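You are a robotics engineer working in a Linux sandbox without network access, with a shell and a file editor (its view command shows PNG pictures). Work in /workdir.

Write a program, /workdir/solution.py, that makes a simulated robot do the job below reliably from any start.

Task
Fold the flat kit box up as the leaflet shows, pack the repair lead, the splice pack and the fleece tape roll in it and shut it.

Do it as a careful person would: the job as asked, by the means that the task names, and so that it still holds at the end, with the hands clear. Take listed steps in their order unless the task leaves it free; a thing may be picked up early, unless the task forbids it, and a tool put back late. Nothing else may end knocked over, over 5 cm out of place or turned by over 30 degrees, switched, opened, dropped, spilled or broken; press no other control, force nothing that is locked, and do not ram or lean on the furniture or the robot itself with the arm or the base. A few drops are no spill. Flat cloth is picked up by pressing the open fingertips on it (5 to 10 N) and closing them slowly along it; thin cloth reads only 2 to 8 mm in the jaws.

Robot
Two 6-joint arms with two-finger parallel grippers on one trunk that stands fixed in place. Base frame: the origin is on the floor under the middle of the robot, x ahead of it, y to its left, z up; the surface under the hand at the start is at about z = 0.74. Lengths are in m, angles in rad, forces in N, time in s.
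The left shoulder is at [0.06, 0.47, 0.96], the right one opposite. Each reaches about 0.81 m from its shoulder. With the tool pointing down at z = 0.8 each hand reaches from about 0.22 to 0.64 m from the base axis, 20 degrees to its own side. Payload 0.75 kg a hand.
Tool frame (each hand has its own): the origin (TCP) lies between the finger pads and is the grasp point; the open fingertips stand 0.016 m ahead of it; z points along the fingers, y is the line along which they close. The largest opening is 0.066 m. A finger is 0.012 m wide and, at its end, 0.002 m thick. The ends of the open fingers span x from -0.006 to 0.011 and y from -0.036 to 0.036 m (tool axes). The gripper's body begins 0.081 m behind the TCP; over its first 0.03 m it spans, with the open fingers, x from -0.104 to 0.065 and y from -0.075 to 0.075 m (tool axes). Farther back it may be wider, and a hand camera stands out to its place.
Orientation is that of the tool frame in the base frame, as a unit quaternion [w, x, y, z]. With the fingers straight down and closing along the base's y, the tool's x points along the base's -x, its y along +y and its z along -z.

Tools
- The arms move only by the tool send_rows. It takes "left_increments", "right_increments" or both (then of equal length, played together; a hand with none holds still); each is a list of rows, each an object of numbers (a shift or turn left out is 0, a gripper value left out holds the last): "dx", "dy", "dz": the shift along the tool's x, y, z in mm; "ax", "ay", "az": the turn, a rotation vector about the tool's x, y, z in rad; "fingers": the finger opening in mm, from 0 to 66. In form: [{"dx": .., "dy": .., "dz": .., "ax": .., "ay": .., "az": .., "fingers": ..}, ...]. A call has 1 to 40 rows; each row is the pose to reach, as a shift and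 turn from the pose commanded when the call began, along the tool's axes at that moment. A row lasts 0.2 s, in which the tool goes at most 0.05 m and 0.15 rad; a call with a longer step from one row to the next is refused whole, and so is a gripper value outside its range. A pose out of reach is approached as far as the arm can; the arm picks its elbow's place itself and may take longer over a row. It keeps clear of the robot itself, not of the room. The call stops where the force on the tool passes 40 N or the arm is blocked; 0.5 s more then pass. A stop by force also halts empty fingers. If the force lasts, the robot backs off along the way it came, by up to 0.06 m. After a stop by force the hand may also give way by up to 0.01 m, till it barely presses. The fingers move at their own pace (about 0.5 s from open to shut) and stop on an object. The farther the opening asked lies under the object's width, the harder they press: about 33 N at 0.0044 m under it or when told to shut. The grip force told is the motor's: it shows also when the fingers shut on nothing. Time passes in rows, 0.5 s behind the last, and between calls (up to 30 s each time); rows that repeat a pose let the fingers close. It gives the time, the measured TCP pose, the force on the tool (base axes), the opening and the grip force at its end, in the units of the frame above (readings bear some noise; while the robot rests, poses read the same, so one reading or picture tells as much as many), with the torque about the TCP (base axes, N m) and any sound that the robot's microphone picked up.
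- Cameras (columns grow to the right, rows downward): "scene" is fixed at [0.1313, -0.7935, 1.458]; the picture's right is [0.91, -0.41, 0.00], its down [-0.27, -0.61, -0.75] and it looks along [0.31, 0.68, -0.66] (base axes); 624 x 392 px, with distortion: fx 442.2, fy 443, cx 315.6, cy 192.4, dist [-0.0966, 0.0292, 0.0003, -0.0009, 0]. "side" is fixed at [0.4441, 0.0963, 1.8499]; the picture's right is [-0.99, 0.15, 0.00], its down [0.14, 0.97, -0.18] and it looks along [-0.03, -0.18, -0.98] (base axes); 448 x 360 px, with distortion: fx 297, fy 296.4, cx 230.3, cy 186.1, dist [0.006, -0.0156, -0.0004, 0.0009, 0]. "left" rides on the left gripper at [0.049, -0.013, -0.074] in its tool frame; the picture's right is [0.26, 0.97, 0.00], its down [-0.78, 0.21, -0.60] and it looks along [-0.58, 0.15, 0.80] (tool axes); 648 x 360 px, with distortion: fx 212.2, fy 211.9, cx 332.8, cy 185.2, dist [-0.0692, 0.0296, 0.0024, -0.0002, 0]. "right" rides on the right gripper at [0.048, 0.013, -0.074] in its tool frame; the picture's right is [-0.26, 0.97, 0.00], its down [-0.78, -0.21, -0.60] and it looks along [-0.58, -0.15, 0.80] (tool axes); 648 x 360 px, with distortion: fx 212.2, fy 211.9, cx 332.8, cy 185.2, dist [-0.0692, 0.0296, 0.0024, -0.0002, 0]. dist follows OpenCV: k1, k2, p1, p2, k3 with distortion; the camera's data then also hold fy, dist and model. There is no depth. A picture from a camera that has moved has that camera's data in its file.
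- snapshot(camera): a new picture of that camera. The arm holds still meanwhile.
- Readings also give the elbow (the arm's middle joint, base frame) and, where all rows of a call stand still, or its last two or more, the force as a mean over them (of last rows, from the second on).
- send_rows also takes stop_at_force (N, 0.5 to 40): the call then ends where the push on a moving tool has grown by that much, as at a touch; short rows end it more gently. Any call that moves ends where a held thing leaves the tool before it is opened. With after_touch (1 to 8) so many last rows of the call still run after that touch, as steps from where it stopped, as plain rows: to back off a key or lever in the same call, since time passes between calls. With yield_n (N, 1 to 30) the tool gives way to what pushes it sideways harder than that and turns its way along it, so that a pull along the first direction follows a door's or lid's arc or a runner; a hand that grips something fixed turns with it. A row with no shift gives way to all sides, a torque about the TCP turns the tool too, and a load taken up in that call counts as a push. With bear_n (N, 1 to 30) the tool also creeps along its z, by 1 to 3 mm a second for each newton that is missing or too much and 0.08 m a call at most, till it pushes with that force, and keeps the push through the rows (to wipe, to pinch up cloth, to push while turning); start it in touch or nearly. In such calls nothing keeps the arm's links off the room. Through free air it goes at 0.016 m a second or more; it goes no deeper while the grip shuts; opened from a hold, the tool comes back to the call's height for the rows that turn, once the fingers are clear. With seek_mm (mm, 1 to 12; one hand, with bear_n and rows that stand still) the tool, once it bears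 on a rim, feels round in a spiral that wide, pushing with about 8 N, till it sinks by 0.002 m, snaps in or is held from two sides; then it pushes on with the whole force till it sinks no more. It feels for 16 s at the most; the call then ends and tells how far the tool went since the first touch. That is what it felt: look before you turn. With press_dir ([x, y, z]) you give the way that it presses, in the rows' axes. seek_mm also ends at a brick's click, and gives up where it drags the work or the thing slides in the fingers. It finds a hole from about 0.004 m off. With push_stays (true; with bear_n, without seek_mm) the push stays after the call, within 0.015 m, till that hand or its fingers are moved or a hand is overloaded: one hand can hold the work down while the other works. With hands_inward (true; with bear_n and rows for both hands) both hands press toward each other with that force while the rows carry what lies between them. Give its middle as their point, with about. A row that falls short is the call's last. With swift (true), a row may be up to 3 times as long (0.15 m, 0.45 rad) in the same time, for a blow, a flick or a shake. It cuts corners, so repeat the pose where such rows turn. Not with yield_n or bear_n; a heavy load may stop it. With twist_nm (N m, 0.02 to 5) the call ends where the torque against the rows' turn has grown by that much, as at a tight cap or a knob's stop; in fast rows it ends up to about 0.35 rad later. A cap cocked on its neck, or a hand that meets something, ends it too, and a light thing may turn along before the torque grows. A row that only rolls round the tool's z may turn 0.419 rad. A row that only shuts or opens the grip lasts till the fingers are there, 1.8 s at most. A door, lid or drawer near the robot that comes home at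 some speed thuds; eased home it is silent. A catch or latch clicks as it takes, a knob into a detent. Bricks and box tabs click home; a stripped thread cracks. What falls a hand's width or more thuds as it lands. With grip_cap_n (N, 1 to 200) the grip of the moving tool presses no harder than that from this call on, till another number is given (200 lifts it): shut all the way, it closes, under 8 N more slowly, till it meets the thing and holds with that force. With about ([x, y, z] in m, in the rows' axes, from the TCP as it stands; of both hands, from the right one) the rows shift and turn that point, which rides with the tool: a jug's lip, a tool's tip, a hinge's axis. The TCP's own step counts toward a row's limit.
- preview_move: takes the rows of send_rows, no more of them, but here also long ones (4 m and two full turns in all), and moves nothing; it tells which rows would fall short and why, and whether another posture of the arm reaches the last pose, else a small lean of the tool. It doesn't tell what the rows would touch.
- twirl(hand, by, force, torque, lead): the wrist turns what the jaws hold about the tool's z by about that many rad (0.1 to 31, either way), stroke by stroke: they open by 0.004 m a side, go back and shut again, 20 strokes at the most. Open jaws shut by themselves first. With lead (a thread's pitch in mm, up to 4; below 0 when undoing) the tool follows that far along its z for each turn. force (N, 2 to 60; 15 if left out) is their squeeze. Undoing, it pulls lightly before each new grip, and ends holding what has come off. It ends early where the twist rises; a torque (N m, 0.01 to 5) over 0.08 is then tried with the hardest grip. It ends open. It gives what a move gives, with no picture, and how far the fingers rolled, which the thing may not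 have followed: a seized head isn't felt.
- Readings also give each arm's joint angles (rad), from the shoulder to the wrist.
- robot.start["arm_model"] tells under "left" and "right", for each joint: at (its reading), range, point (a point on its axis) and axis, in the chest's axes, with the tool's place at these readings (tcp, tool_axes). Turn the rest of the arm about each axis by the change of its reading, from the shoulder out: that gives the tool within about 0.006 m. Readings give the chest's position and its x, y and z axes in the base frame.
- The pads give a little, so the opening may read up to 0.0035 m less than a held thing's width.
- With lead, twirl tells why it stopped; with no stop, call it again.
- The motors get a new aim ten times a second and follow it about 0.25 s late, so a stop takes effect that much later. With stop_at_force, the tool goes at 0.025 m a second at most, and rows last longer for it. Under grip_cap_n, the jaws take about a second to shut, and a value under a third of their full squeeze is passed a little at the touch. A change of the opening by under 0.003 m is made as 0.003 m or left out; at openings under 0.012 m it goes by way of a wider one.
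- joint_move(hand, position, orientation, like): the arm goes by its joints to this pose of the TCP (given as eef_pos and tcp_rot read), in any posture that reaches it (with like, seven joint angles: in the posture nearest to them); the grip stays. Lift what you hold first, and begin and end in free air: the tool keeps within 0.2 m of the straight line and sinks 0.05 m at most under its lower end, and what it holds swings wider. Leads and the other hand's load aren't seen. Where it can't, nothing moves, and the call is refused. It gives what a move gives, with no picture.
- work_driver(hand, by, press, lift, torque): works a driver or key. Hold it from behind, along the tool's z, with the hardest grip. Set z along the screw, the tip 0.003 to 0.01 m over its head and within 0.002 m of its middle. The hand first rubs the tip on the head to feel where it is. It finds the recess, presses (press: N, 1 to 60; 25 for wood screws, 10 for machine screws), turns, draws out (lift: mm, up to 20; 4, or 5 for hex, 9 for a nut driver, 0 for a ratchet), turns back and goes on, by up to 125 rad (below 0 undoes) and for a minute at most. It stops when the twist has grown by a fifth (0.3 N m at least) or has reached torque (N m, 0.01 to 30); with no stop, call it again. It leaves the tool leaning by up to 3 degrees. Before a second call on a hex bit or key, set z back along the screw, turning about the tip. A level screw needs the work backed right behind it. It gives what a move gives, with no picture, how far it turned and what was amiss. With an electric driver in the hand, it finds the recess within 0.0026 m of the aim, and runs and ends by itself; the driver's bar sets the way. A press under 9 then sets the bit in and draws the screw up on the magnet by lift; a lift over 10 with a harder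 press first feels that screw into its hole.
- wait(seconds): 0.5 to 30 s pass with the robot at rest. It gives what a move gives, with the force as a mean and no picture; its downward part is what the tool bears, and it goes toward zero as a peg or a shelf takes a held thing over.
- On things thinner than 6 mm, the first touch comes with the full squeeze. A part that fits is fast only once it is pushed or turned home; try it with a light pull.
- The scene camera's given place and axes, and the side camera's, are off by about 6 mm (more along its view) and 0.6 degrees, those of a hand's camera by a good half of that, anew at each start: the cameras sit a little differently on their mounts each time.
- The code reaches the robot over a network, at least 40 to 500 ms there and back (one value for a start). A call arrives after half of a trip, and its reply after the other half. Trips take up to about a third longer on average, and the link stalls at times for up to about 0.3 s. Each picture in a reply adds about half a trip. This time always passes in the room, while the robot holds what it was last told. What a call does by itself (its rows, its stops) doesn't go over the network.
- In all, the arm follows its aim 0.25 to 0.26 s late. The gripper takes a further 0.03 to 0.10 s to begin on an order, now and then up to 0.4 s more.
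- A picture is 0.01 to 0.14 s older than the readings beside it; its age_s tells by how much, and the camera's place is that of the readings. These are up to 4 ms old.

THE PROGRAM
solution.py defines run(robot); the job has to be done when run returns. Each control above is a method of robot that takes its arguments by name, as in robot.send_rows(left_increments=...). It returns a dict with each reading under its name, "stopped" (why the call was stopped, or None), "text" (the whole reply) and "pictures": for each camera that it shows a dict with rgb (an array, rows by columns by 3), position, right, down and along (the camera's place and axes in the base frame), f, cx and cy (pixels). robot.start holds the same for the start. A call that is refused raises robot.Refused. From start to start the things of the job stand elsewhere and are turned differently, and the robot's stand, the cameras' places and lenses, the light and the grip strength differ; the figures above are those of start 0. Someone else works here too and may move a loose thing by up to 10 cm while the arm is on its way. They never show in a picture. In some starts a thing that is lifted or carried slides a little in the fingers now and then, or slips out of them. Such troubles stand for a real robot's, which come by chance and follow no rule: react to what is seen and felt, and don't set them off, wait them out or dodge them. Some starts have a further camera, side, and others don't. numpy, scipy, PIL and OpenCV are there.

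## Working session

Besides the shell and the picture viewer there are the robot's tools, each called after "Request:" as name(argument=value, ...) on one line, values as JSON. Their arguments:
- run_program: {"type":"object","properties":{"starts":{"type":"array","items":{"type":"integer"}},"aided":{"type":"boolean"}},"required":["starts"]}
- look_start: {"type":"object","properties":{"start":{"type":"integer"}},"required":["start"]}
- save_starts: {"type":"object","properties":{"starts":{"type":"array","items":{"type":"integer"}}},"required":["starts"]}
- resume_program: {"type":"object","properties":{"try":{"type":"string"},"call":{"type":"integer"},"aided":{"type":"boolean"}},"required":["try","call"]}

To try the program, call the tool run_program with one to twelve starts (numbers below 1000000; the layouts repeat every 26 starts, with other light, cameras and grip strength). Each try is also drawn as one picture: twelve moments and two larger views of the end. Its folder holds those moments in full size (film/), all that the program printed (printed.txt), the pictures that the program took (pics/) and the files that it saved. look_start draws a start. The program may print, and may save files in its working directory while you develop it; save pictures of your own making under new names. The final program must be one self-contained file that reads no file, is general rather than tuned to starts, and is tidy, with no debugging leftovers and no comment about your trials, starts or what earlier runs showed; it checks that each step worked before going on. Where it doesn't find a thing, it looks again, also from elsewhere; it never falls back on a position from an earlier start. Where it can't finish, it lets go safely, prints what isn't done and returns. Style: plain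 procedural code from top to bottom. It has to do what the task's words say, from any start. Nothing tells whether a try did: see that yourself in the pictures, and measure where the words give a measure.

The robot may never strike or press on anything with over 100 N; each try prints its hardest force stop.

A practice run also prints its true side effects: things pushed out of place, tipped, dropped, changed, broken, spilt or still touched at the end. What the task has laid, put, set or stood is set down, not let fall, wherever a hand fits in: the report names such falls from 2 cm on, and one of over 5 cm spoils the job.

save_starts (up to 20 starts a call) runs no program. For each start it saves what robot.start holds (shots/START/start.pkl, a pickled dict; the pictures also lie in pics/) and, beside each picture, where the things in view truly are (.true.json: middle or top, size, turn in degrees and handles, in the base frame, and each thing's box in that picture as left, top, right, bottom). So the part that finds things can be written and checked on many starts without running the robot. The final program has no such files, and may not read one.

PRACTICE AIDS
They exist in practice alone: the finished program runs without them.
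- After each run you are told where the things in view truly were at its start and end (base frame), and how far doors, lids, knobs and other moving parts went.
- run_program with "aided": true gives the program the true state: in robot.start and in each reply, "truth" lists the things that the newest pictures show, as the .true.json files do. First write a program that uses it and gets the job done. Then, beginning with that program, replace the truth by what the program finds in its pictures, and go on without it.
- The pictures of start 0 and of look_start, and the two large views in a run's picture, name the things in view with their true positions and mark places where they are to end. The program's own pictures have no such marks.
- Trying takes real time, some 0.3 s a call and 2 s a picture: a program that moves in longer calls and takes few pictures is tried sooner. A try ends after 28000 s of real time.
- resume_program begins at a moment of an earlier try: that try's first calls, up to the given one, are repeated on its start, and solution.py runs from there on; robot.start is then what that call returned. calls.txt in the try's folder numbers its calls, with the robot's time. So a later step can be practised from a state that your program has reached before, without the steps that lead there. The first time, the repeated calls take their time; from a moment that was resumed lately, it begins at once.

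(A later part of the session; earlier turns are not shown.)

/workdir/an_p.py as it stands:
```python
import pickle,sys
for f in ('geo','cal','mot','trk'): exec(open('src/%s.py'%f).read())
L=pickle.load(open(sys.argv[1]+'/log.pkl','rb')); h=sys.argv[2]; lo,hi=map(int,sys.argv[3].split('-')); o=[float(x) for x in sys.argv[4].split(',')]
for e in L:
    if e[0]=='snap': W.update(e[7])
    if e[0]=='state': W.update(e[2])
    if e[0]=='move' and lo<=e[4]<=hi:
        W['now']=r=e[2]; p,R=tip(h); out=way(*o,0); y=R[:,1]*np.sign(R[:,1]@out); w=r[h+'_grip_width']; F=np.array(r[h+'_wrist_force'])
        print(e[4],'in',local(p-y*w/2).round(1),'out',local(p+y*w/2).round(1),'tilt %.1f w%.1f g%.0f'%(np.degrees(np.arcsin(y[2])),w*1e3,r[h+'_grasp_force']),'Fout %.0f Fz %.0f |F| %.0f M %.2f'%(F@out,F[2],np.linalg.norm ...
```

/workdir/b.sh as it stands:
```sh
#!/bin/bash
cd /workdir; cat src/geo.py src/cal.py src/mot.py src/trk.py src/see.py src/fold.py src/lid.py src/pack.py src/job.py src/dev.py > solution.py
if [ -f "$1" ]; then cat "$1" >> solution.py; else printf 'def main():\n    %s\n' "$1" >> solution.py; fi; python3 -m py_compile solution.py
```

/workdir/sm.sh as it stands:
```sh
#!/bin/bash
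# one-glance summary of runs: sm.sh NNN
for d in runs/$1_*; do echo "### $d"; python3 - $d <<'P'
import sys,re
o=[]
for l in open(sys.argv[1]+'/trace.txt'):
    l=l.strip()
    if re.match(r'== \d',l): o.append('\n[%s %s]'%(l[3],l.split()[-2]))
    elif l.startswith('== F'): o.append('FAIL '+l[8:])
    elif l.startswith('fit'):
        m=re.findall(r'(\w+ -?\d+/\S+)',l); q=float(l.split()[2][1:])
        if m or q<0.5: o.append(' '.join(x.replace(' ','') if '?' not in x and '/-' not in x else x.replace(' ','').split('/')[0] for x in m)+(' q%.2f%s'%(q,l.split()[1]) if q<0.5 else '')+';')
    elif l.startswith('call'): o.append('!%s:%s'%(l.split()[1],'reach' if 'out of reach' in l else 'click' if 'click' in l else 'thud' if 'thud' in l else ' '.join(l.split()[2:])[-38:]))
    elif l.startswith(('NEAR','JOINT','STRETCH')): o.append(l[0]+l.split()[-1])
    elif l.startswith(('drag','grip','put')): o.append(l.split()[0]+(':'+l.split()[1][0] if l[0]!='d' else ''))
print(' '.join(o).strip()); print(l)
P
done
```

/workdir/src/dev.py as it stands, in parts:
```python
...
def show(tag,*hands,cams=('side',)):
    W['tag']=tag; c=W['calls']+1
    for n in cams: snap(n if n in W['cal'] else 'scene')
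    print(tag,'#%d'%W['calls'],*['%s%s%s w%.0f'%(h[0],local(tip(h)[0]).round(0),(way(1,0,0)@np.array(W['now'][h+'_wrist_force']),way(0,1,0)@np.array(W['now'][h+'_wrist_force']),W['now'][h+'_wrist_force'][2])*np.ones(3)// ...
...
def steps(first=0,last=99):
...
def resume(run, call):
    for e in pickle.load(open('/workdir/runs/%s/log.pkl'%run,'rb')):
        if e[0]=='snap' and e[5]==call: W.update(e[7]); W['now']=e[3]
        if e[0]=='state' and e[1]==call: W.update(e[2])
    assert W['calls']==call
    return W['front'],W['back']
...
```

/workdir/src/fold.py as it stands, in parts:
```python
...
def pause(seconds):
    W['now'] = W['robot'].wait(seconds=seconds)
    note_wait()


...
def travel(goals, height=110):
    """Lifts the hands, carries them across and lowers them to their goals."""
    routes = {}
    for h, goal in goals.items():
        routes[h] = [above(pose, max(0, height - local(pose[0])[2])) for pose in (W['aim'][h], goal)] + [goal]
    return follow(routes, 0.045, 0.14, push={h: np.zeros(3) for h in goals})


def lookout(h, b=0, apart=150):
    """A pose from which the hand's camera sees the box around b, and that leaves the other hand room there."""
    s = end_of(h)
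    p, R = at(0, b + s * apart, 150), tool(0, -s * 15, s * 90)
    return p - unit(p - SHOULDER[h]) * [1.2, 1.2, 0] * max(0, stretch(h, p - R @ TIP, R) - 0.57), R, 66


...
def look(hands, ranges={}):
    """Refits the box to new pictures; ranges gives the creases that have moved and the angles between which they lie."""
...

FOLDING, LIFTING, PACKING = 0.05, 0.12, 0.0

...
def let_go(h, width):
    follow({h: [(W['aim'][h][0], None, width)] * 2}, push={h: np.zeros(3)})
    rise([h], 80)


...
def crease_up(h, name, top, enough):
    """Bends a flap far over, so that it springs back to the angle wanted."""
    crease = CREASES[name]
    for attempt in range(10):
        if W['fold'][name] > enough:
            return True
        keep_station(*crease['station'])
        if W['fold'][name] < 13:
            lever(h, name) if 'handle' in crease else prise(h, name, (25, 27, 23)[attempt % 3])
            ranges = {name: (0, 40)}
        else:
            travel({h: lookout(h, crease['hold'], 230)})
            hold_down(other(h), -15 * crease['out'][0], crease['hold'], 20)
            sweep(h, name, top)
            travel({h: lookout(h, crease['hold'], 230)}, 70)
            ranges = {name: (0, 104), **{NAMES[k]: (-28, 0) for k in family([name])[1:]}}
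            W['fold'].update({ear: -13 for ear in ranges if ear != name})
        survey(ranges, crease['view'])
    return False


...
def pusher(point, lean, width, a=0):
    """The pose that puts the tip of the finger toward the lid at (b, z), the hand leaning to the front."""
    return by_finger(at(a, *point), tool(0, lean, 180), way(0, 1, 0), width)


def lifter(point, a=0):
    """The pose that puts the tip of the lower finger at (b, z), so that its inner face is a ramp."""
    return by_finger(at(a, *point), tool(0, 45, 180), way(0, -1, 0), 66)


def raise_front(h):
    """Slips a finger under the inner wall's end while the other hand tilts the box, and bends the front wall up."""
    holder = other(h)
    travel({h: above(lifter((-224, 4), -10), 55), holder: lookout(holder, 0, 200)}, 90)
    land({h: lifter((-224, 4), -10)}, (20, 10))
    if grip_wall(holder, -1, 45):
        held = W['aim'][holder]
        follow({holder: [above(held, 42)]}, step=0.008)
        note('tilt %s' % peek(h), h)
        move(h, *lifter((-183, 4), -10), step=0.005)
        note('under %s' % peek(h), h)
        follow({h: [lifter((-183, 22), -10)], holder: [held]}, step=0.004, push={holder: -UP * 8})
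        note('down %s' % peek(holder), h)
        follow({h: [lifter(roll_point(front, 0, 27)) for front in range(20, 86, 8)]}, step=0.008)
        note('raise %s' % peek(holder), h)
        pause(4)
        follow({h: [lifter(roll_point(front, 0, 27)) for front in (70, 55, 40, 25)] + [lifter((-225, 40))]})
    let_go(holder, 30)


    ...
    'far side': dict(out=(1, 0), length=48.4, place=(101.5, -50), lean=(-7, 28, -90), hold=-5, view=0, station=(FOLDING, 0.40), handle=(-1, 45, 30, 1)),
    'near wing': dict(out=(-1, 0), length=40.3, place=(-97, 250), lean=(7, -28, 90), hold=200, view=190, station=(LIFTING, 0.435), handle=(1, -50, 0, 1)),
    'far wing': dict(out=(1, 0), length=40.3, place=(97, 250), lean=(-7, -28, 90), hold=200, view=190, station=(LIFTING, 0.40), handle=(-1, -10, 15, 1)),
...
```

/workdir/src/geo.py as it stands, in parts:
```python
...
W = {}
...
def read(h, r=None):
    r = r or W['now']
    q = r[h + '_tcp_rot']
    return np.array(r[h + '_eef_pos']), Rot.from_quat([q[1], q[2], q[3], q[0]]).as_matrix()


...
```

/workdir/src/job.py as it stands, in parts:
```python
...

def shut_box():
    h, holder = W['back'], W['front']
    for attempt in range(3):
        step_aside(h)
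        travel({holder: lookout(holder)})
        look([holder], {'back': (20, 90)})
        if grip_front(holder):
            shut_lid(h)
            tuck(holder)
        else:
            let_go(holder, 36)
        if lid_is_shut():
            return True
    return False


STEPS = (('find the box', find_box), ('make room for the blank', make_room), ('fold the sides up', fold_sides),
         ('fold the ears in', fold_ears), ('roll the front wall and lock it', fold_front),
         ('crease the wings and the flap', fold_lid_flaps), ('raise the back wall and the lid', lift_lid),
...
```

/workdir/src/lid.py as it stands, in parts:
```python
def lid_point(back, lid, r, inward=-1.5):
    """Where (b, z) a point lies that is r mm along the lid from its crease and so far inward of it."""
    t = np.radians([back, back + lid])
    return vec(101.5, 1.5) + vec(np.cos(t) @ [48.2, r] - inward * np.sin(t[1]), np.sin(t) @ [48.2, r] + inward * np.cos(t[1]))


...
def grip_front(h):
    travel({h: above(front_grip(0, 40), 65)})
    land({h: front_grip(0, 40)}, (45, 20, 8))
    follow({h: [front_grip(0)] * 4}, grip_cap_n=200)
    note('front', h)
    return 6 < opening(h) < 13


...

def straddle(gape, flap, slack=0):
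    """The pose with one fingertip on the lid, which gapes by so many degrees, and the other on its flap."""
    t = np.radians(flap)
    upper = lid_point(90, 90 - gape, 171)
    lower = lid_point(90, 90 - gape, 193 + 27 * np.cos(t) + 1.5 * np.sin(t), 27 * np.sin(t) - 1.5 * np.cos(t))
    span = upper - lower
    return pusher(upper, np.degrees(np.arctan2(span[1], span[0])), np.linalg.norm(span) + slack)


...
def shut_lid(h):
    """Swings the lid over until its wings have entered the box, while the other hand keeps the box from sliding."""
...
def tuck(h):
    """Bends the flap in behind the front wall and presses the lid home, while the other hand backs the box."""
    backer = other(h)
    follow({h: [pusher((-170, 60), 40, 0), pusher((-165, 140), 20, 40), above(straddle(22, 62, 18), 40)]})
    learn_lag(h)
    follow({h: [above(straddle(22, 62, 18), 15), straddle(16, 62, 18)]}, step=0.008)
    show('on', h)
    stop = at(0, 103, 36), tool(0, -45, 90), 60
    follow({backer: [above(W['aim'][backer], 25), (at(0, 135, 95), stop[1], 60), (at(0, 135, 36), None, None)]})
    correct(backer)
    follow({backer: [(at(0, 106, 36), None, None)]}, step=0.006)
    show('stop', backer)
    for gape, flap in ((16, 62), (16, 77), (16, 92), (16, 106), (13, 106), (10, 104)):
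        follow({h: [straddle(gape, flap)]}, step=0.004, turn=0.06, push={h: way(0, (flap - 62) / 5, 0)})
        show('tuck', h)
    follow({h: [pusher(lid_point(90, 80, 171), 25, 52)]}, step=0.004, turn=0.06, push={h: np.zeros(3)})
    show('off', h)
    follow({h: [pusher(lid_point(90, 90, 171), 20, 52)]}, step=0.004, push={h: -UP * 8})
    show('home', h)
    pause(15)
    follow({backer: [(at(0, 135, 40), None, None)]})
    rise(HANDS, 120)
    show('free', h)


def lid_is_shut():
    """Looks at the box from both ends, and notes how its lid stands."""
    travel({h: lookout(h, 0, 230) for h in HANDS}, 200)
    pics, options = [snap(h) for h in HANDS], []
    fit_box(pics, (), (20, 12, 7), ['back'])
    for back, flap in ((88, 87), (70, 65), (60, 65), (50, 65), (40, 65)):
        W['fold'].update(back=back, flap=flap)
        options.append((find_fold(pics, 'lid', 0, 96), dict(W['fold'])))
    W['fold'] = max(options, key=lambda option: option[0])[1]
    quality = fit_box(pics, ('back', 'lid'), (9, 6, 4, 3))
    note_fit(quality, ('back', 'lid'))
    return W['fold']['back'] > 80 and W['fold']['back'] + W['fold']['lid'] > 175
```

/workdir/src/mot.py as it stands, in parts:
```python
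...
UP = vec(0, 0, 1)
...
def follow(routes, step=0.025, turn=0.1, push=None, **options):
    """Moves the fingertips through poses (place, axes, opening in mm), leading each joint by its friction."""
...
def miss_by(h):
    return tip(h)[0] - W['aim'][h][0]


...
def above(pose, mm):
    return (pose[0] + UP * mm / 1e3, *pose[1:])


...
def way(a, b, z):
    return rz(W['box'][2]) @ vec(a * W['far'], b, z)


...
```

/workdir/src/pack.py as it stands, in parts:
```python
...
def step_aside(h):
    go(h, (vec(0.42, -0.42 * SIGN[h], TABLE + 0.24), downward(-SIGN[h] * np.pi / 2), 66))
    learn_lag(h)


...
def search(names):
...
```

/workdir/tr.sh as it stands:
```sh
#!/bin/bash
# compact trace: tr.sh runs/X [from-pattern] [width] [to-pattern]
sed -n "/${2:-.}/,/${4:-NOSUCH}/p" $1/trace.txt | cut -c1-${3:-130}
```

```bash
cd /workdir && ./sm.sh 062
```

```text
### runs/062_start1
[0 #0] 
[1 #16] grip:r put:r drag 
[2 #74] nesi13; nesi86/86 nefrea-10 nebaea-9; fasi23; fasi90/89 fafrea-22 fabaea-22; 
[3 #198] nesi81 fasi83/82 nefrea83/84 fafrea86/84; nesi86 fasi90/90 nebaea86/93 fabaea88/93; 
[4 #267] fr41/39; !367:click 
[5 #376] newi16; J415 newi96/94; fawi22; fawi101/100; fl22/24; fl63/63; 
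[6 #541] ba41 li-6; 
[7 #579] grip:r put:r grip:s put:s grip:f put:f 
[8 #646] ba40; ba84/88 li93/94;
== end bw=88 flap=85 fw=90 in=98 top=81 |402 3 741 179 t0
### runs/062_start2
[0 #0] 
[1 #16] drag 
[2 #79] nesi13; nesi25; nesi87/86 nefrea-11 nebaea-11; fasi23; fasi90/89 fafrea-21 fabaea-20; 
[3 #235] nesi83/81 fasi82 nefrea84/83 fafrea89/86; nesi87 fasi90 nebaea86/93 fabaea85/93; 
[4 #304] fr41/39; !406:click 
[5 #415] newi19; J454 newi95/95; fawi20; fawi98/98; fl22/23; fl64/63; 
[6 #579] ba37 li-1; 
[7 #617] grip:r put:r grip:s put:s  q0.47#660; grip:f put:f 
[8 #684] ba36; ba82/88 li95/94;
== end bw=88 fw=90 in=98 top=81 |392 9 741 -180 t0
### runs/062_start4
[0 #0] 
[1 #16] grip:r put:r grip:s put:s 
[2 #81] nesi10; !118:ed in row 3 (left hand): force at 40 N nesi11; nesi23; nesi88/87 nefrea-13 nebaea-12; fasi22; fasi89/88 fafrea-16 fabaea-16; 
[3 #244] nesi84 fasi82/80 nefrea81/81 fafrea86/84; nesi87 fasi89 nebaea90/93 fabaea85/92; 
[4 #313] fr41/40; !412:click 
[5 #421] newi22; J471 newi94/94; fawi22; fawi96/96; fl21/23; fl64/66; 
[6 #596] ba38 li-4; 
[7 #634] grip:r put:r grip:s put:s grip:f put:f 
[8 #701] ba37; !749:ed in row 7 (left hand): force at 40 N ba86/86 li83/82; ba86/86; !763:ed in row 2 (left hand): force at 61 N !764:ed in row 3 (left hand): force at 45 N !765:d in row 11 (left hand): force at 44 N !766:ed in row 5 (left hand): force at 45 N ba85/86 li83/82; ba85/86; !777:ed in row 2 (left hand): force at 46 N !778:ed in row 3 (left hand): force at 45 N !779:d in row 13 (left hand): force at 45 N !780:ed in row 5 (left hand): force at 42 N ba86/86 li82/82; FAIL  Fs=90 Nlw=92 Ns=91 bw=86 flap=88 fw=89 lid=82 top=95 |442 -19 741 -178 t0
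== end Nlw=92 bw=86 flap=88 fw=89 lid=82 top=95 |442 -19 741 -178 t0
### runs/062_start6
[0 #0] 
[1 #16] grip:s put:s 
[2 #63] nesi-0; nesi1; nesi17; nesi87 nefrea-12 nebaea-13; fasi25; fasi89/88 fafrea-14 fabaea-13; 
[3 #227] nesi83 fasi81/81 nefrea83/82 fafrea84/82; nesi87 fasi89 nebaea85/92 fabaea89/93; 
[4 #296] !308:ed in row 9 (left hand): force at 40 N fr1/1; fr40/39; !416:click 
[5 #425] newi22; J464 newi94/94; fawi21; fawi96/96; fl22/23; fl65/66; 
[6 #610] ba37 li-2; 
[7 #648] grip:r put:r grip:s put:s grip:f put:f 
[8 #715] ba36; ba50/50 li52/52; ba50; ba87/88 li91/94;
== end bw=88 flap=85 fw=89 in=96 top=83 |415 11 741 -179 t0
### runs/062_start8
[0 #0] 
[1 #16] grip:r put:r 
[2 #74] nesi11; nesi23; nesi86/86 nefrea-11 nebaea-10; N178 fasi23; fasi90/88 fafrea-18 fabaea-16; 
[3 #232] nesi83 fasi81/80 nefrea78/82 fafrea85/86; nesi88 fasi90 nebaea90/91 fabaea94/93; 
[4 #301] fr40/39; !391:click 
[5 #400] newi22; J439 newi95/94; fawi23; fawi96/95; fl24/24; fl65/62; 
[6 #563] ba34 li1; 
[7 #601] grip:r grip:r put:r grip:s put:s grip:f put:f 
[8 #677] ba34; ba49/51 li54/52; ba46; ba48/51 li55/52; ba48; !809:ed in row 2 (left hand): force at 40 N ba49/52 li57/53; FAIL  Fbe=89 Flw=93 Nbe=89 Nlw=92 Ns=92 bw=52 flap=57 fw=89 in=95 lid=53 top=84 |420 -15 741 -1 t0
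== end Fbe=89 Flw=93 Nbe=89 Nlw=92 bw=52 flap=57 fw=89 in=95 lid=53 top=84 |420 -15 741 -1 t0
### runs/062_start9
[0 #0] 
[1 #16] grip:f put:f drag 
[2 #74] nesi11; nesi21; nesi86/86 nefrea-9 nebaea-8; fasi21; fasi87/86 fafrea-12 fabaea-11; 
[3 #218] nesi85 fasi82/80 nefrea82/81 fafrea86/84; nesi86 fasi87 nebaea84/91 fabaea86/92; 
[4 #287] fr41/39; !399:click 
[5 #408] newi20; J447 !447:ed in row 2 (left hand): force at 40 N newi29/32; newi29/32; J484 newi93/93; fawi24; fawi95/94; fl21/24; fl64/64; 
[6 #611] ba37 li-1; 
[7 #649] grip:r put:r grip:s put:s grip:f put:f 
[8 #716] ba36; ba85/88 li93/94;
== end bw=88 fw=90 in=98 top=81 |399 4 741 179 t0
```

```bash
cd /workdir && for s in 1 4 8; do echo "# $s"; ./tr.sh runs/062_start$s '== 8' 200 'ba .* li ' | grep -vE "^lid (38|44|50|56|62)" | sed -E 's/ (Fbe|Nbe|Fs|Ns|Ffe|Nfe|fw|in)=[0-9]+//g; s/array//g; s/\. / /g; s/\.\]/]/g; s/  +/ /g' | cut -c1-170; done
```

```text
# 1
== 8 shut the lid #646 t955
fit #649 q0.73 398 1 180.0 d-4 -0 0.0 ba 40/37?
 front #655 w8.2 g33 F6
60 #659 r[ 2 31 179][-11 11 2] w49 l[ -0 -97 12][ 0 -1 6] w8 Flw=100 Nlw=94 bw=91 flap=62 lid=29 top=82 |402 0 741 -180 t0
stop #661 r[ 3 30 179][-8 8 2] w49 l[ -1 -100 44][1 2 4] w0 Flw=100 Nlw=94 bw=91 flap=62 lid=32 top=81 |402 -7 741 179 t0
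lid 68 #673 r[ 2 0 93][-12 10 4] w49 Flw=100 Nlw=94 bw=91 flap=62 lid=70 top=81 |402 -8 741 179 t0
on #676 l[ -2 -89 89][2 3 4] w62 Flw=100 Nlw=94 bw=91 flap=62 lid=74 top=81 |402 -8 741 179 t0
stop #679 r[ 1 110 33][-12 8 5] w61 Flw=100 Nlw=94 bw=91 flap=62 lid=74 top=81 |402 -1 741 179 t0
tuck #681 l[ 1 -83 93][-11 -12 1] w44 Flw=100 Nlw=94 bw=91 flap=62 lid=73 top=81 |403 -1 741 179 t0
tuck #683 l[ -1 -77 87][14 9 -4] w41 Flw=100 Nlw=94 bw=90 flap=78 lid=76 top=81 |402 -1 741 179 t0
tuck #685 l[ -2 -73 87][11 5 -3] w36 Flw=100 Nlw=94 bw=89 flap=98 lid=76 top=81 |401 0 741 179 t0
tuck #687 l[ -3 -67 92][ 2 -2 5] w33 Flw=100 Nlw=94 bw=87 flap=113 lid=77 top=81 |401 0 741 179 t0
tuck #689 l[ -3 -68 82][ 2 -1 4] w33 Flw=100 Nlw=94 bw=87 flap=115 lid=80 top=81 |401 0 741 179 t0
tuck #691 l[ -3 -70 73][ 2 -2 5] w33 Flw=100 Nlw=94 bw=87 flap=114 lid=84 top=81 |401 0 741 179 t0
off #693 l[ 1 -88 70][-11 -9 1] w53 Flw=100 Nlw=94 bw=87 flap=90 lid=84 top=81 |401 3 741 179 t0
home #695 l[ -4 -95 36][-11 -10 6] w53 Flw=99 Nlw=94 bw=88 flap=85 lid=94 top=81 |402 3 741 179 t0
free #699 l[ 1 -93 118][-1 -2 -9] w53 Flw=99 Nlw=94 bw=88 flap=85 lid=94 top=81 |402 3 741 179 t0
fit #702 q0.73 400 3 179.8 d-2 0 0.8 ba 84/88 li 93/94
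# 4
== 8 shut the lid #701 t1030
fit #704 q0.80 404 1 180.2 d-4 -1 -0.8 ba 37/37?
 front #710 w8.3 g24 F12
60 #714 r[ 8 31 186][-10 9 2] w52 l[ -1 -98 12][2 3 6] w8 Flw=95 Nlw=93 bw=91 flap=65 lid=28 top=81 |409 1 742 -179 t0
stop #716 r[ 8 29 187][-7 6 2] w52 l[ -1 -102 45][1 1 4] w0 Flw=95 Nlw=93 bw=91 flap=65 lid=30 top=81 |409 -4 741 179 t0
lid 68 #728 r[ 7 -1 102][-10 8 3] w52 Flw=95 Nlw=93 bw=90 flap=65 lid=66 top=81 |409 -4 741 179 t0
on #731 l[ -1 -92 84][1 2 6] w62 Flw=95 Nlw=93 bw=90 flap=65 lid=76 top=81 |409 -5 741 179 t0
stop #734 r[ 8 108 39][-10 8 4] w59 Flw=95 Nlw=93 bw=90 flap=65 lid=76 top=81 |409 2 741 180 t0
tuck #736 l[ 4 -81 93][-12 -12 0] w44 Flw=95 Nlw=93 bw=90 flap=68 lid=73 top=81 |409 3 741 180 t0
tuck #738 l[ 0 -80 85][12 9 -3] w41 Flw=95 Nlw=93 bw=90 flap=79 lid=76 top=81 |408 3 741 180 t0
tuck #740 l[ -1 -77 83][12 5 -5] w36 Flw=95 Nlw=93 bw=90 flap=98 lid=76 top=81 |407 3 741 -180 t0
tuck #742 l[ -3 -71 88][ 3 -3 5] w34 Flw=95 Nlw=93 bw=88 flap=115 lid=77 top=81 |405 4 741 -180 t0
tuck #744 l[ -4 -72 79][ 1 -2 5] w34 Flw=95 Nlw=93 bw=88 flap=117 lid=80 top=81 |404 4 741 -180 t0
tuck #746 l[ -4 -73 70][ 2 -2 4] w33 Flw=95 Nlw=93 bw=88 flap=116 lid=83 top=81 |404 4 741 -180 t0
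off #748 l[ 3 -85 73][-8 -6 4] w52 Flw=95 Nlw=93 bw=87 flap=88 lid=82 top=81 |411 6 741 180 t0
 call 749 stopped in row 7 (left hand): force at 40 N 
home #750 l[ 7 -83 74][2 3 2] w52 Flw=95 Nlw=93 bw=86 flap=88 lid=82 top=88 |413 5 741 180 t0
free #754 l[ 5 -83 119][ -1 -1 -10] w52 Flw=95 Nlw=93 bw=86 flap=88 lid=82 top=88 |413 5 741 180 t0
fit #757 q0.75 409 4 179.5 d-4 -1 -0.5 ba 86/86 li 83/82
# 8
== 8 shut the lid #677 t1005
fit #680 q0.69 400 -2 0.5 d3 2 0.5 ba 34/37?
 front #686 w8.4 g33 F7
60 #690 l[ 2 30 182][-12 10 2] w52 r[ -0 -97 13][ 0 -1 7] w8 Flw=95 Nlw=94 bw=91 flap=61 lid=29 top=82 |397 -3 741 0 t0
stop #692 l[ 1 28 182][-8 7 2] w52 r[ -1 -102 43][1 2 3] w0 Flw=95 Nlw=94 bw=91 flap=61 lid=31 top=82 |396 2 741 0 t0
lid 68 #704 l[ 1 -3 97][-11 10 4] w52 Flw=95 Nlw=94 bw=90 flap=61 lid=69 top=82 |396 3 741 0 t0
on #707 r[ -0 -92 87][2 2 5] w62 Flw=95 Nlw=94 bw=90 flap=61 lid=74 top=82 |396 4 741 0 t0
stop #710 l[ 1 107 36][-11 8 4] w60 Flw=95 Nlw=94 bw=90 flap=61 lid=74 top=82 |396 -6 741 0 t0
tuck #712 r[ 2 -84 92][-12 -12 0] w44 Flw=95 Nlw=94 bw=90 flap=67 lid=73 top=82 |396 -6 741 0 t0
tuck #714 r[ 1 -79 93][11 8 -4] w42 Flw=95 Nlw=94 bw=90 flap=83 lid=73 top=82 |396 -7 741 0 t0
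tuck #716 r[ 2 -74 94][ 8 3 -2] w36 Flw=95 Nlw=94 bw=90 flap=104 lid=73 top=82 |396 -7 741 0 t0
tuck #718 r[ -2 -71 90][ 2 -3 5] w34 Flw=95 Nlw=94 bw=87 flap=118 lid=77 top=82 |393 -8 741 0 t0
tuck #720 r[ -1 -72 82][ 3 -2 5] w34 Flw=95 Nlw=94 bw=87 flap=119 lid=80 top=82 |393 -8 741 0 t0
tuck #722 r[ -2 -73 72][ 1 -1 5] w33 Flw=95 Nlw=94 bw=87 flap=118 lid=83 top=82 |393 -8 741 0 t0
off #724 r[ 2 -89 72][-10 -11 3] w52 Flw=95 Nlw=94 bw=89 flap=68 lid=80 top=82 |398 -8 741 1 t0
home #726 r[ 1 -92 52][-13 -15 21] w52 Flw=95 Nlw=94 bw=90 flap=48 lid=86 top=83 |400 -6 741 1 t0
free #730 r[ 2 -92 124][ 0 -1 -7] w52 Flw=95 Nlw=94 bw=84 flap=54 lid=70 top=83 |400 -7 741 0 t0
fit #733 q0.58 403 -3 0.9 d3 4 0.9 ba 49/51 li 54/52
```

```bash
cd /workdir && grep -h JOINT runs/062_start*/trace.txt; ./tr.sh runs/062_start9 'JOINT' 130 'fit' | head -12 | sed -E 's/ (Fbe|Nbe|Fs|Ns|Ffe|Nfe|fw|in|top)=[0-9]+//g'; python3 an_p.py runs/062_start9 right 443-448 " -1,0" | cut -c1-110; python3 an_p.py runs/062_start9 left 441-448 " -1,0" | cut -c1-110;  python3 an_p.py runs/062_start6 left 298-309 "0,-1" | cut -c1-110; python3 an_p.py runs/062_start6 right 303-309 "1,0" | cut -c1-110
```

```text
  JOINT q5 0.81 q6 1.09 q2 1.21 call 415
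  JOINT q5 0.89 q6 1.02 q2 1.24 call 454
  JOINT q5 0.81 q6 1.01 q2 1.22 call 471
  JOINT q5 0.87 q6 0.97 q2 1.25 call 464
  JOINT q5 0.85 q6 1.04 q2 1.24 call 439
  JOINT q5 0.82 q6 1.02 q2 1.23 call 447
  JOINT q5 0.82 q6 1.03 q2 1.22 call 484
  JOINT q5 0.82 q6 1.02 q2 1.23 call 447
  call 447 stopped in row 2 (left hand): force at 40 N 
  resync [ 0.  6.  0. 12.  0.  0.] #449 w65.7 g0 F4
  lift Flw=1 Nlw=38 #454 w66.1 g0 F12
  top Flw=1 Nlw=38 #459 w66.1 g1 F12
fit #467 q0.80 454 129 189.1 d0 2 0.1 newi 29/32
  JOINT q5 0.82 q6 1.03 q2 1.22 call 484
  lift Flw=1 Nlw=63 #491 w66.1 g1 F13
  top Flw=1 Nlw=154 #496 w66.1 g1 F19
fit #503 q0.77 430 128 181.1 d0 2 0.1 newi 93/93
443 in [ 27.5 433.1 146.3] out [-38.2 432.2 147.5] tilt 1.1 w65.7 g0 Fout -12 Fz -4 |F| 13 M -0.35
444 in [ 27.5 433.1 146.3] out [-38.2 432.2 147.5] tilt 1.1 w65.7 g0 Fout -10 Fz -4 |F| 12 M -0.27
445 in [ 27.5 433.1 146.3] out [-38.2 432.2 147.5] tilt 1.1 w65.7 g0 Fout -10 Fz -4 |F| 11 M -0.31
446 in [ 27.5 432.7 146.4] out [-38.2 431.8 147.7] tilt 1.1 w65.7 g0 Fout -10 Fz -3 |F| 11 M -0.27
447 in [ 27.7 433.  147.2] out [-38.  432.1 148.3] tilt 1.0 w65.7 g0 Fout 4 Fz -1 |F| 4 M -0.24
448 in [-83.4 247.6  45.9] out [-148.8  247.2   39.4] tilt -5.7 w65.7 g0 Fout -3 Fz 5 |F| 6 M 0.33
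442 in [ 35.5  38.8 156. ] out [-30.2  39.1 155.3] tilt -0.6 w65.7 g0 Fout -14 Fz -0 |F| 20 M 0.17
443 in [ 45.  193.8  65.5] out [-15.  193.9  65.3] tilt -0.2 w60.0 g0 Fout -1 Fz 4 |F| 5 M 0.16
444 in [ 44.  195.7  22.7] out [-16.  195.8  22.6] tilt -0.1 w60.0 g0 Fout 7 Fz 5 |F| 13 M 0.24
445 in [ 46.7 198.4  12. ] out [-13.3 198.6  11.9] tilt -0.1 w60.0 g0 Fout 19 Fz 6 |F| 30 M -0.09
446 in [ 45.  200.4   6.5] out [-14.7 200.7   6.5] tilt 0.0 w59.7 g0 Fout 17 Fz 8 |F| 27 M 0.17
447 in [ 45.7 200.8   6.6] out [-14.  201.1   6.5] tilt -0.0 w59.7 g0 Fout -3 Fz 2 |F| 6 M 0.24
448 in [ 45.7 200.5   6. ] out [-14.  200.9   5.9] tilt -0.1 w59.7 g0 Fout -4 Fz 1 |F| 5 M 0.27
298 in [ -11.1 -178.4   74.1] out [ -11.3 -224.6   27.2] tilt -45.5 w65.9 g0 Fout 1 Fz 5 |F| 9 M -0.25
299 in [  -9.7 -178.9   61.5] out [ -10.1 -225.6   14.9] tilt -45.0 w65.9 g0 Fout 3 Fz 6 |F| 10 M -0.24
300 in [  -9.5 -177.    48.9] out [  -9.8 -223.6    2.3] tilt -45.0 w65.9 g0 Fout 3 Fz 7 |F| 12 M 0.02
301 in [  -9.3 -176.9   48.4] out [  -9.7 -223.5    1.8] tilt -45.0 w65.9 g0 Fout 2 Fz 7 |F| 9 M 0.09
302 in [  -9.4 -176.9   48.4] out [  -9.6 -223.5    1.8] tilt -45.0 w65.9 g0 Fout 2 Fz 6 |F| 9 M 0.08
303 in [  -9.4 -176.9   48.4] out [  -9.6 -223.5    1.8] tilt -45.0 w65.9 g0 Fout 2 Fz 6 |F| 9 M 0.06
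304 in [  -8.8 -176.5   49. ] out [  -9.  -223.     2.3] tilt -45.1 w65.9 g0 Fout 1 Fz 6 |F| 8 M 0.10
305 in [  -8.8 -176.5   49. ] out [  -9.  -223.     2.3] tilt -45.1 w65.9 g0 Fout 2 Fz 6 |F| 8 M 0.15
306 in [  -8.8 -176.6   48.9] out [  -9.  -222.9    2.4] tilt -45.1 w65.6 g0 Fout 1 Fz 6 |F| 8 M 0.23
308 in [  -3.2 -147.1   48.5] out [  -5.  -193.7    1.9] tilt -45.0 w65.9 g0 Fout 0 Fz 2 |F| 3 M 0.32
303 in [-121.2   46.5   30.2] out [-85.   46.5  30.1] tilt -0.1 w36.2 g0 Fout 2 Fz 4 |F| 5 M -0.18
304 in [-122.1   46.4   23. ] out [-85.9  46.3  23. ] tilt -0.1 w36.2 g0 Fout -7 Fz 6 |F| 15 M -0.24
305 in [-104.8   44.5   23.3] out [-102.9   44.4   23.3] tilt -0.0 w1.9 g33 Fout -5 Fz 6 |F| 10 M -0.13
306 in [-104.4   45.3   69.3] out [-102.5   45.3   69.3] tilt 0.3 w1.9 g34 Fout -1 Fz -10 |F| 10 M 0.15
308 in [-104.3   43.5   71.5] out [-102.4   43.5   71.5] tilt 0.3 w1.9 g33 Fout 4 Fz 1 |F| 7 M -0.18
```

```bash
cd /workdir && python3 - <<'P'
s=open('src/fold.py').read()
s=s.replace("lifter((-224, 4), -10)","lifter((-224, 9), -10)").replace("lifter((-183, 4), -10)","lifter((-184, 9), -10)").replace("lifter((-183, 22), -10)","lifter((-184, 24), -10)").replace("above(held, 42)","above(held, 46)")
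s=s.replace("FOLDING, LIFTING, PACKING = 0.05, 0.12, 0.0","FOLDING, LIFTING, PACKING = 0.05, 0.135, 0.0")
s=s.replace("hold=200, view=190","hold=195, view=190").replace("-15 * crease['out'][0]","-12 * crease['out'][0]")
open('src/fold.py','w').write(s)
s=open('src/lid.py').read()
s=s.replace('''def straddle(gape, flap, slack=0):
    """The pose with one fingertip on the lid, which gapes by so many degrees, and the other on its flap."""''','''def straddle(gape, flap, r=26, slack=0):
    """The pose with one fingertip on the lid, which gapes by so many degrees, and the other r mm down its flap."""''')
s=s.replace("193 + 27 * np.cos(t) + 1.5 * np.sin(t), 27 * np.sin(t)","193 + r * np.cos(t) + 1.5 * np.sin(t), r * np.sin(t)")
s=s.replace("straddle(22, 62, 18)","straddle(22, 62, slack=18)").replace("straddle(16, 62, 18)","straddle(16, 62, slack=18)")
a=s.index("    for gape, flap in ((16, 62)"); b=s.index("    pause(15)")
s=s[:a]+'''    for gape, flap, r in ((16, 62, 26), (16, 77, 26), (16, 92, 26), (15, 102, 26), (12, 102, 24), (9, 102, 19), (6, 100, 13)):
        follow({h: [straddle(gape, flap, r)]}, step=0.004, turn=0.06, push={h: way(0, (flap - 62) / 5, 0)})
        show('tuck', h)
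    follow({h: [pusher(lid_point(90, 85, 171), 25, 50)]}, step=0.004, turn=0.06, push={h: np.zeros(3)})
    show('off', h)
    if miss_by(h)[2] < 0.012:
        follow({h: [pusher(lid_point(90, 90, 171), 20, 50)]}, step=0.004, push={h: -UP * 8})
    show('home', h)
'''+s[b:]
open('src/lid.py','w').write(s)
j=open('src/job.py').read()
a=j.index('def shut_box():'); b=j.index('STEPS = ')
j=j[:a]+'''def shut_box():
    h, holder = W['back'], W['front']
    for attempt in range(4):
        if W['fold']['back'] + W['fold']['lid'] < 150:
            step_aside(h)
            travel({holder: lookout(holder)})
            look([holder], {'back': (20, 90)})
            if not grip_front(holder):
                let_go(holder, 36)
                continue
            shut_lid(h)
        tuck(holder)
        if lid_is_shut():
            return True
    return False


'''+j[b:]
open('src/job.py','w').write(j)
P
cat > src/e33.py <<'P'
def main():
    run, call = {4: ('062_start4', 701), 8: ('062_start8', 677), 6: ('062_start6', 715)}[min((4, 8, 6), key=lambda s: abs({4: 1030, 8: 1005, 6: 1072}[s] - W['now']['clock']))]
    resume(run, call); steps(8, 8)
P
grep "== 8" runs/062_start*/trace.txt; python3 - <<'P'
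s=open('/workdir/src/dev.py').read()
if 'def auto(' not in s:
    s+='''
def auto(prefix, first, last=8):
    """Resumes whichever logged start of a run has a step boundary at the present clock."""
    import glob
    for d in glob.glob('/workdir/runs/%s_start*'%prefix):
        m=re.search(r'== %d .* #(\\d+) t(\\d+)'%first,open(d+'/trace.txt').read())
        if m and abs(int(m[2])-W['now']['clock'])<1.5: resume(d.split('/')[-1],int(m[1])); return steps(first,last)
    raise RuntimeError('no such moment %s'%W['now']['clock'])
'''
    open('/workdir/src/dev.py','w').write(s)
P
./b.sh "auto('062',8)"
```

```text
runs/062_start1/trace.txt:== 8 shut the lid #646 t955
runs/062_start2/trace.txt:== 8 shut the lid #684 t1141
runs/062_start4/trace.txt:== 8 shut the lid #701 t1030
runs/062_start6/trace.txt:== 8 shut the lid #715 t1105
runs/062_start8/trace.txt:== 8 shut the lid #677 t1005
runs/062_start9/trace.txt:== 8 shut the lid #716 t1008
```

Request:
resume_program(try="062_start8", call=677, aided=true)

```text
start 8: the program ran to its end; ended at 1153 s after 98 calls; force stops 0; side effects: none; picture: runs/063_start8/film.png
truly, at the start (base frame, m): flat kit box middle [0.457, -0.111, 0.741], turned 36.0 degrees; repair lead middle [0.344, 0.404, 0.75], turned 124.0 degrees; flat kit box inside top [0.456, -0.11, 0.743], turned 36.0 degrees; splice pack middle [0.474, 0.462, 0.751], turned -110.0 degrees; fleece tape roll middle [0.457, -0.417, 0.749], turned 39.0 degrees; flat kit box left back ear middle [0.282, -0.084, 0.741], turned to 0.0 degrees (shut 90.0, open 0.0); flat kit box left side middle [0.356, -0.186, 0.741], turned to 0.0 degrees (shut 90.0, open 0.0); flat kit box back wall middle [0.382, -0.01, 0.741], turned to -0.0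 degrees (shut 90.0, open 0.0); flat kit box right lid wing middle [0.403, 0.159, 0.741], turned to 0.0 degrees (shut 90.0, open 0.0); flat kit box lid flap middle [0.243, 0.181, 0.741], turned to 0.0 degrees (shut 90.0, open 0.0); flat kit box lid middle [0.311, 0.087, 0.741], turned to -0.0 degrees (shut 90.0, open 0.0); flat kit box left lid wing middle [0.216, 0.021, 0.741], turned to 0.0 degrees (shut 90.0, open 0.0); flat kit box left front ear middle [0.431, -0.288, 0.741], turned to 0.0 degrees (shut 90.0, open 0.0); flat kit box front wall middle [0.531, -0.213, 0.741], turned to -0.0 degrees (shut 90.0, open 0.0); flat kit box right back ear middle [0.484, 0.064, 0.741], turned to 0.0 degrees (shut 90.0, open 0.0); flat kit box right side middle [0.558, -0.037, 0.741], turned to 0.0 degrees (shut 90.0, open 0.0)
truly, at the end (base frame, m): flat kit box wall top middle [0.392, -0.129, 0.79], turned to 87.2 degrees (shut 90.0, open 0.0); flat kit box front wall middle [0.392, -0.132, 0.766], turned to 89.4 degrees (shut 90.0, open 0.0); flat kit box lid flap middle [0.392, -0.121, 0.775], turned to 88.0 degrees (shut 90.0, open 0.0); flat kit box inner wall middle [0.392, -0.125, 0.766], turned to 92.0 degrees (shut 90.0, open 0.0); flat kit box back wall middle [0.394, 0.072, 0.766], turned to 87.3 degrees (shut 90.0, open 0.0); harness clip middle [0.779, -0.496, 0.752], turned -20.0 degrees; flat kit box lid middle [0.393, -0.023, 0.792], turned to 91.3 degrees (shut 90.0, open 0.0)
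truly, parts that move: flat kit box left back ear turns from 90 (shut) to 0 (open) degrees: 0 at the start, -24.9 to 153.2 on the way, 89.4 at the end; flat kit box left side turns from 90 (shut) to 0 (open) degrees: 0 at the start, 0 to 145.1 on the way, 90.3 at the end; flat kit box back wall turns from 90 (shut) to 0 (open) degrees: -0 at the start, -12.9 to 90.6 on the way, 87.3 at the end; flat kit box right lid wing turns from 90 (shut) to 0 (open) degrees: 0 at the start, 0 to 160.8 on the way, 94.8 at the end; flat kit box lid flap turns from 90 (shut) to 0 (open) degrees: 0 at the start, 0 to 116.1 on the way, 88 at the end; flat kit box lid turns from 90 (shut) to 0 (open) degrees: -0 at the start, -7.6 to 91.3 on the way, 91.3 at the end; flat kit box left lid wing turns from 90 (shut) to 0 (open) degrees: 0 at the start, -0.1 to 157.3 on the way, 93.3 at the end; flat kit box left front ear turns from 90 (shut) to 0 (open) degrees: 0 at the start, -24.9 to 139 on the way, 89.6 at the end
8#768 t1152 stops 0
```

Request:
resume_program(try="062_start4", call=701, aided=true)

```text
start 4: the program ran to its end; ended at 1186 s after 97 calls; force stops 1, the hardest at 40 N; side effects: none; picture: runs/064_start4/film.png
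truly, at the start (base frame, m): flat kit box middle [0.429, 0.088, 0.741], turned 178.0 degrees; repair lead middle [0.377, 0.385, 0.75], turned 107.0 degrees; flat kit box inside top [0.429, 0.086, 0.743], turned 178.0 degrees; splice pack middle [0.652, 0.447, 0.751], turned -143.0 degrees; fleece tape roll middle [0.464, -0.412, 0.749], turned -22.0 degrees; flat kit box right back ear middle [0.3, -0.033, 0.741], turned to 0.0 degrees (shut 90.0, open 0.0); flat kit box back wall middle [0.425, -0.038, 0.741], turned to -0.0 degrees (shut 90.0, open 0.0); flat kit box right lid wing middle [0.305, -0.158, 0.741], turned to 0.0 degrees (shut 90.0, open 0.0); flat kit box lid middle [0.421, -0.158, 0.741], turned to 0.0 degrees (shut 90.0, open 0.0); flat kit box right side middle [0.303, 0.092, 0.741], turned to 0.0 degrees (shut 90.0, open 0.0); flat kit box inner wall middle [0.435, 0.268, 0.741], turned to 0.0 degrees (shut 90.0, open 0.0); flat kit box wall top middle [0.434, 0.241, 0.741], turned to -0.0 degrees (shut 90.0, open 0.0); flat kit box left back ear middle [0.551, -0.041, 0.741], turned to 0.0 degrees (shut 90.0, open 0.0); flat kit box left lid wing middle [0.537, -0.165, 0.741], turned to 0.0 degrees (shut 90.0, open 0.0); flat kit box front wall middle [0.433, 0.214, 0.741], turned to -0.0 degrees (shut 90.0, open 0.0); flat kit box lid flap middle [0.418, -0.274, 0.741], turned to 0.0 degrees (shut 90.0, open 0.0)
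truly, at the end (base frame, m): flat kit box wall top middle [0.41, 0.144, 0.789], turned to 94.0 degrees (shut 90.0, open 0.0); flat kit box front wall middle [0.41, 0.147, 0.766], turned to 89.4 degrees (shut 90.0, open 0.0); flat kit box lid flap middle [0.41, 0.135, 0.774], turned to 87.8 degrees (shut 90.0, open 0.0); flat kit box back wall middle [0.409, -0.058, 0.766], turned to 87.3 degrees (shut 90.0, open 0.0); flat kit box lid middle [0.409, 0.038, 0.791], turned to 91.6 degrees (shut 90.0, open 0.0); harness clip middle [0.779, -0.496, 0.752], turned -20.0 degrees; flat kit box left side middle [0.511, 0.045, 0.766], turned to 89.8 degrees (shut 90.0, open 0.0); flat kit box right lid wing middle [0.313, 0.042, 0.773], turned to 93.2 degrees (shut 90.0, open 0.0)
truly, parts that move: flat kit box right back ear turns from 90 (shut) to 0 (open) degrees: 0 at the start, -27.9 to 157.2 on the way, 89.4 at the end; flat kit box back wall turns from 90 (shut) to 0 (open) degrees: -0 at the start, -11.5 to 90.6 on the way, 87.3 at the end; flat kit box right lid wing turns from 90 (shut) to 0 (open) degrees: 0 at the start, 0 to 157 on the way, 93.2 at the end; flat kit box lid turns from 90 (shut) to 0 (open) degrees: 0 at the start, -7.2 to 91.8 on the way, 91.6 at the end; flat kit box right side turns from 90 (shut) to 0 (open) degrees: 0 at the start, 0 to 146.6 on the way, 90.7 at the end; flat kit box inner wall turns from 90 (shut) to 0 (open) degrees: 0 at the start, 0 to 110.1 on the way, 86.2 at the end; flat kit box wall top turns from 90 (shut) to 0 (open) degrees: -0 at the start, -0 to 98.3 on the way, 94 at the end; flat kit box left back ear turns from 90 (shut) to 0 (open) degrees: 0 at the start, -35.8 to 153.7 on the way, 89.4 at the end
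8#791 t1185 stops 0
```

```bash
cd /workdir && cat > tk.sh <<'P'
#!/bin/bash
for d in "$@"; do echo "# $d"; ./tr.sh runs/$d '^on ' 200 'ba .* li ' | sed -E 's/ (Fbe|Nbe|Fs|Ns|Ffe|Nfe|fw|in|Flw|Nlw)=[0-9]+//g; s/array//g; s/\. / /g; s/\.\]/]/g; s/  +/ /g; s/ 74[12] / /; s/ t0//' | cut -c1-170; done
P
chmod +x tk.sh; ./tk.sh $(ls runs | tail -2)
```

```text
# 063_start8
on #707 r[ 1 -91 89][2 2 5] w61 bw=90 flap=61 lid=74 top=82 |397 4 0
stop #710 l[ 1 107 36][-10 9 6] w60 bw=90 flap=61 lid=74 top=82 |397 -6 0
tuck #712 r[ 2 -84 91][-12 -13 1] w43 bw=90 flap=65 lid=74 top=82 |397 -7 0
tuck #714 r[ 2 -77 95][10 8 -5] w41 bw=90 flap=86 lid=72 top=82 |397 -7 0
tuck #716 r[ 1 -72 96][10 5 -3] w35 bw=89 flap=104 lid=73 top=82 |397 -7 0
tuck #718 r[ 2 -71 88][ 1 -3 4] w33 bw=88 flap=115 lid=76 top=82 |397 -7 0
tuck #720 r[ 1 -73 80][ 1 -3 5] w33 bw=88 flap=115 lid=79 top=82 |397 -7 0
tuck #723 r[ 0 -73 73][ -7 -11 2] w28 bw=86 flap=116 lid=83 top=82 |396 -7 0
tuck #725 r[ 0 -74 69][-11 -14 3] w26 bw=87 flap=115 lid=85 top=82 |396 -7 0
off #727 r[ -1 -84 63][-1 3 9] w49 bw=87 flap=90 lid=86 top=82 |396 -9 749 0 t4
home #729 r[ -1 -81 62][-11 -6 21] w49 bw=87 flap=90 lid=86 top=82 |396 -9 0
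free #733 r[ -1 -90 126][-1 0 -8] w50 bw=87 flap=90 lid=86 top=82 |395 -16 0
fit #736 q0.78 399 -13 0.1 d4 3 0.1 ba 85/87 li 88/86
on #739 r[ -2 -90 92][2 1 5] w61 bw=87 flap=90 lid=86 top=82 |395 -16 0
stop #742 l[ 2 108 35][-11 9 5] w60 bw=87 flap=90 lid=86 top=82 |395 -18 0
tuck #744 r[ 1 -83 92][-9 -9 2] w43 bw=87 flap=90 lid=86 top=82 |395 -18 0
tuck #746 r[ -1 -76 96][11 10 -5] w40 bw=87 flap=90 lid=86 top=82 |395 -18 0
tuck #748 r[ -3 -69 96][ 9 9 -4] w37 bw=87 flap=90 lid=86 top=82 |395 -18 0
tuck #750 r[ -2 -67 92][1 0 4] w34 bw=87 flap=90 lid=86 top=82 |395 -19 0
tuck #752 r[ -3 -68 85][2 1 5] w31 bw=87 flap=90 lid=86 top=82 |395 -19 0
tuck #754 r[ -4 -71 76][-9 -8 3] w28 bw=87 flap=90 lid=88 top=82 |395 -19 0
tuck #756 r[ -1 -71 68][-11 -10 2] w24 bw=87 flap=89 lid=90 top=82 |395 -19 0
off #758 r[ 3 -85 64][-1 3 9] w49 bw=87 flap=88 lid=91 top=82 |395 -20 752 0 t6
home #760 r[ 2 -82 61][-11 -4 20] w48 bw=87 flap=88 lid=91 top=83 |395 -20 746 0 t2
free #764 r[ -2 -90 121][-2 0 -8] w50 bw=87 flap=88 lid=91 top=87 |393 -31 0
fit #767 q0.79 397 -27 -0.3 d4 4 -0.3 ba 81/87 li 96/91
# 064_start4
on #731 l[ -1 -91 86][1 2 5] w61 bw=90 flap=65 lid=75 top=81 |409 -6 179
stop #734 r[ 8 108 39][-10 8 6] w59 bw=90 flap=65 lid=75 top=81 |409 2 180
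tuck #736 l[ 4 -81 93][-11 -12 2] w43 bw=90 flap=67 lid=73 top=81 |409 3 180
tuck #738 l[ 0 -79 88][12 9 -5] w40 bw=90 flap=80 lid=75 top=81 |408 3 180
tuck #740 l[ -2 -74 87][12 5 -4] w35 bw=90 flap=100 lid=75 top=81 |408 3 180
tuck #742 l[ -1 -71 85][ 2 -3 5] w32 bw=89 flap=114 lid=77 top=81 |408 3 180
tuck #744 l[ -1 -72 79][ 3 -1 6] w32 bw=89 flap=112 lid=79 top=81 |408 3 180
tuck #746 l[ 3 -70 74][-11 -14 5] w30 bw=88 flap=116 lid=81 top=81 |411 3 180
tuck #748 l[ 3 -72 68][-12 -15 3] w26 bw=88 flap=120 lid=84 top=81 |412 3 180
off #750 l[ -0 -84 62][ 0 3 10] w48 bw=87 flap=90 lid=86 top=82 |410 12 747 180 t3
home #752 l[ -0 -81 58][-14 -9 21] w49 bw=87 flap=90 lid=87 top=90 |410 13 179
free #756 l[ 0 -91 119][-1 -1 -7] w50 bw=87 flap=90 lid=87 top=93 |410 22 180
fit #759 q0.84 406 22 179.5 d-4 -0 -0.5 ba 86/87 li 88/87
on #762 l[ -1 -92 88][1 2 5] w61 bw=87 flap=90 lid=87 top=93 |410 22 180
stop #765 r[ 2 108 37][-10 9 5] w60 bw=87 flap=90 lid=87 top=93 |409 25 179
tuck #767 l[ 4 -83 92][-12 -10 0] w43 bw=87 flap=90 lid=87 top=93 |409 26 180
tuck #769 l[ -1 -77 89][11 10 -5] w40 bw=87 flap=90 lid=87 top=93 |409 26 180
tuck #771 l[ -4 -70 90][ 9 6 -3] w36 bw=87 flap=90 lid=87 top=93 |409 26 180
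tuck #773 l[ -6 -67 89][1 1 4] w33 bw=87 flap=90 lid=87 top=93 |409 26 180
tuck #775 l[ -4 -67 81][1 0 5] w33 bw=87 flap=90 lid=88 top=93 |409 26 180
tuck #777 l[ -1 -69 75][-9 -8 5] w30 bw=87 flap=90 lid=89 top=93 |410 26 180
tuck #779 l[ -0 -69 69][-11 -8 3] w26 bw=87 flap=89 lid=90 top=93 |410 27 180
off #781 l[ -1 -84 61][3 5 9] w48 bw=87 flap=88 lid=92 top=93 |410 34 744 -180 t1
home #783 l[ 0 -83 57][-16 -8 22] w49 bw=87 flap=87 lid=92 top=94 |411 37 -180
free #787 l[ -1 -93 120][-2 1 -9] w50 bw=87 flap=88 lid=92 top=94 |409 45 180
fit #790 q0.82 405 45 179.4 d-4 -0 -0.6 ba 85/87 li 93/92
```

```bash
cd /workdir && python3 - <<'P'
s=open('src/lid.py').read()
s=s.replace("pusher(lid_point(90, 85, 171), 25, 50)","pusher(lid_point(90, 84, 171), 10, 60)").replace("pusher(lid_point(90, 90, 171), 20, 50)","pusher(lid_point(90, 90, 171), 8, 60)")
s=s.replace("W['fold']['lid'] > 175","W['fold']['lid'] > 176")
open('src/lid.py','w').write(s)
P
./b.sh "auto('062',8)"
```

```text
(no output)
```

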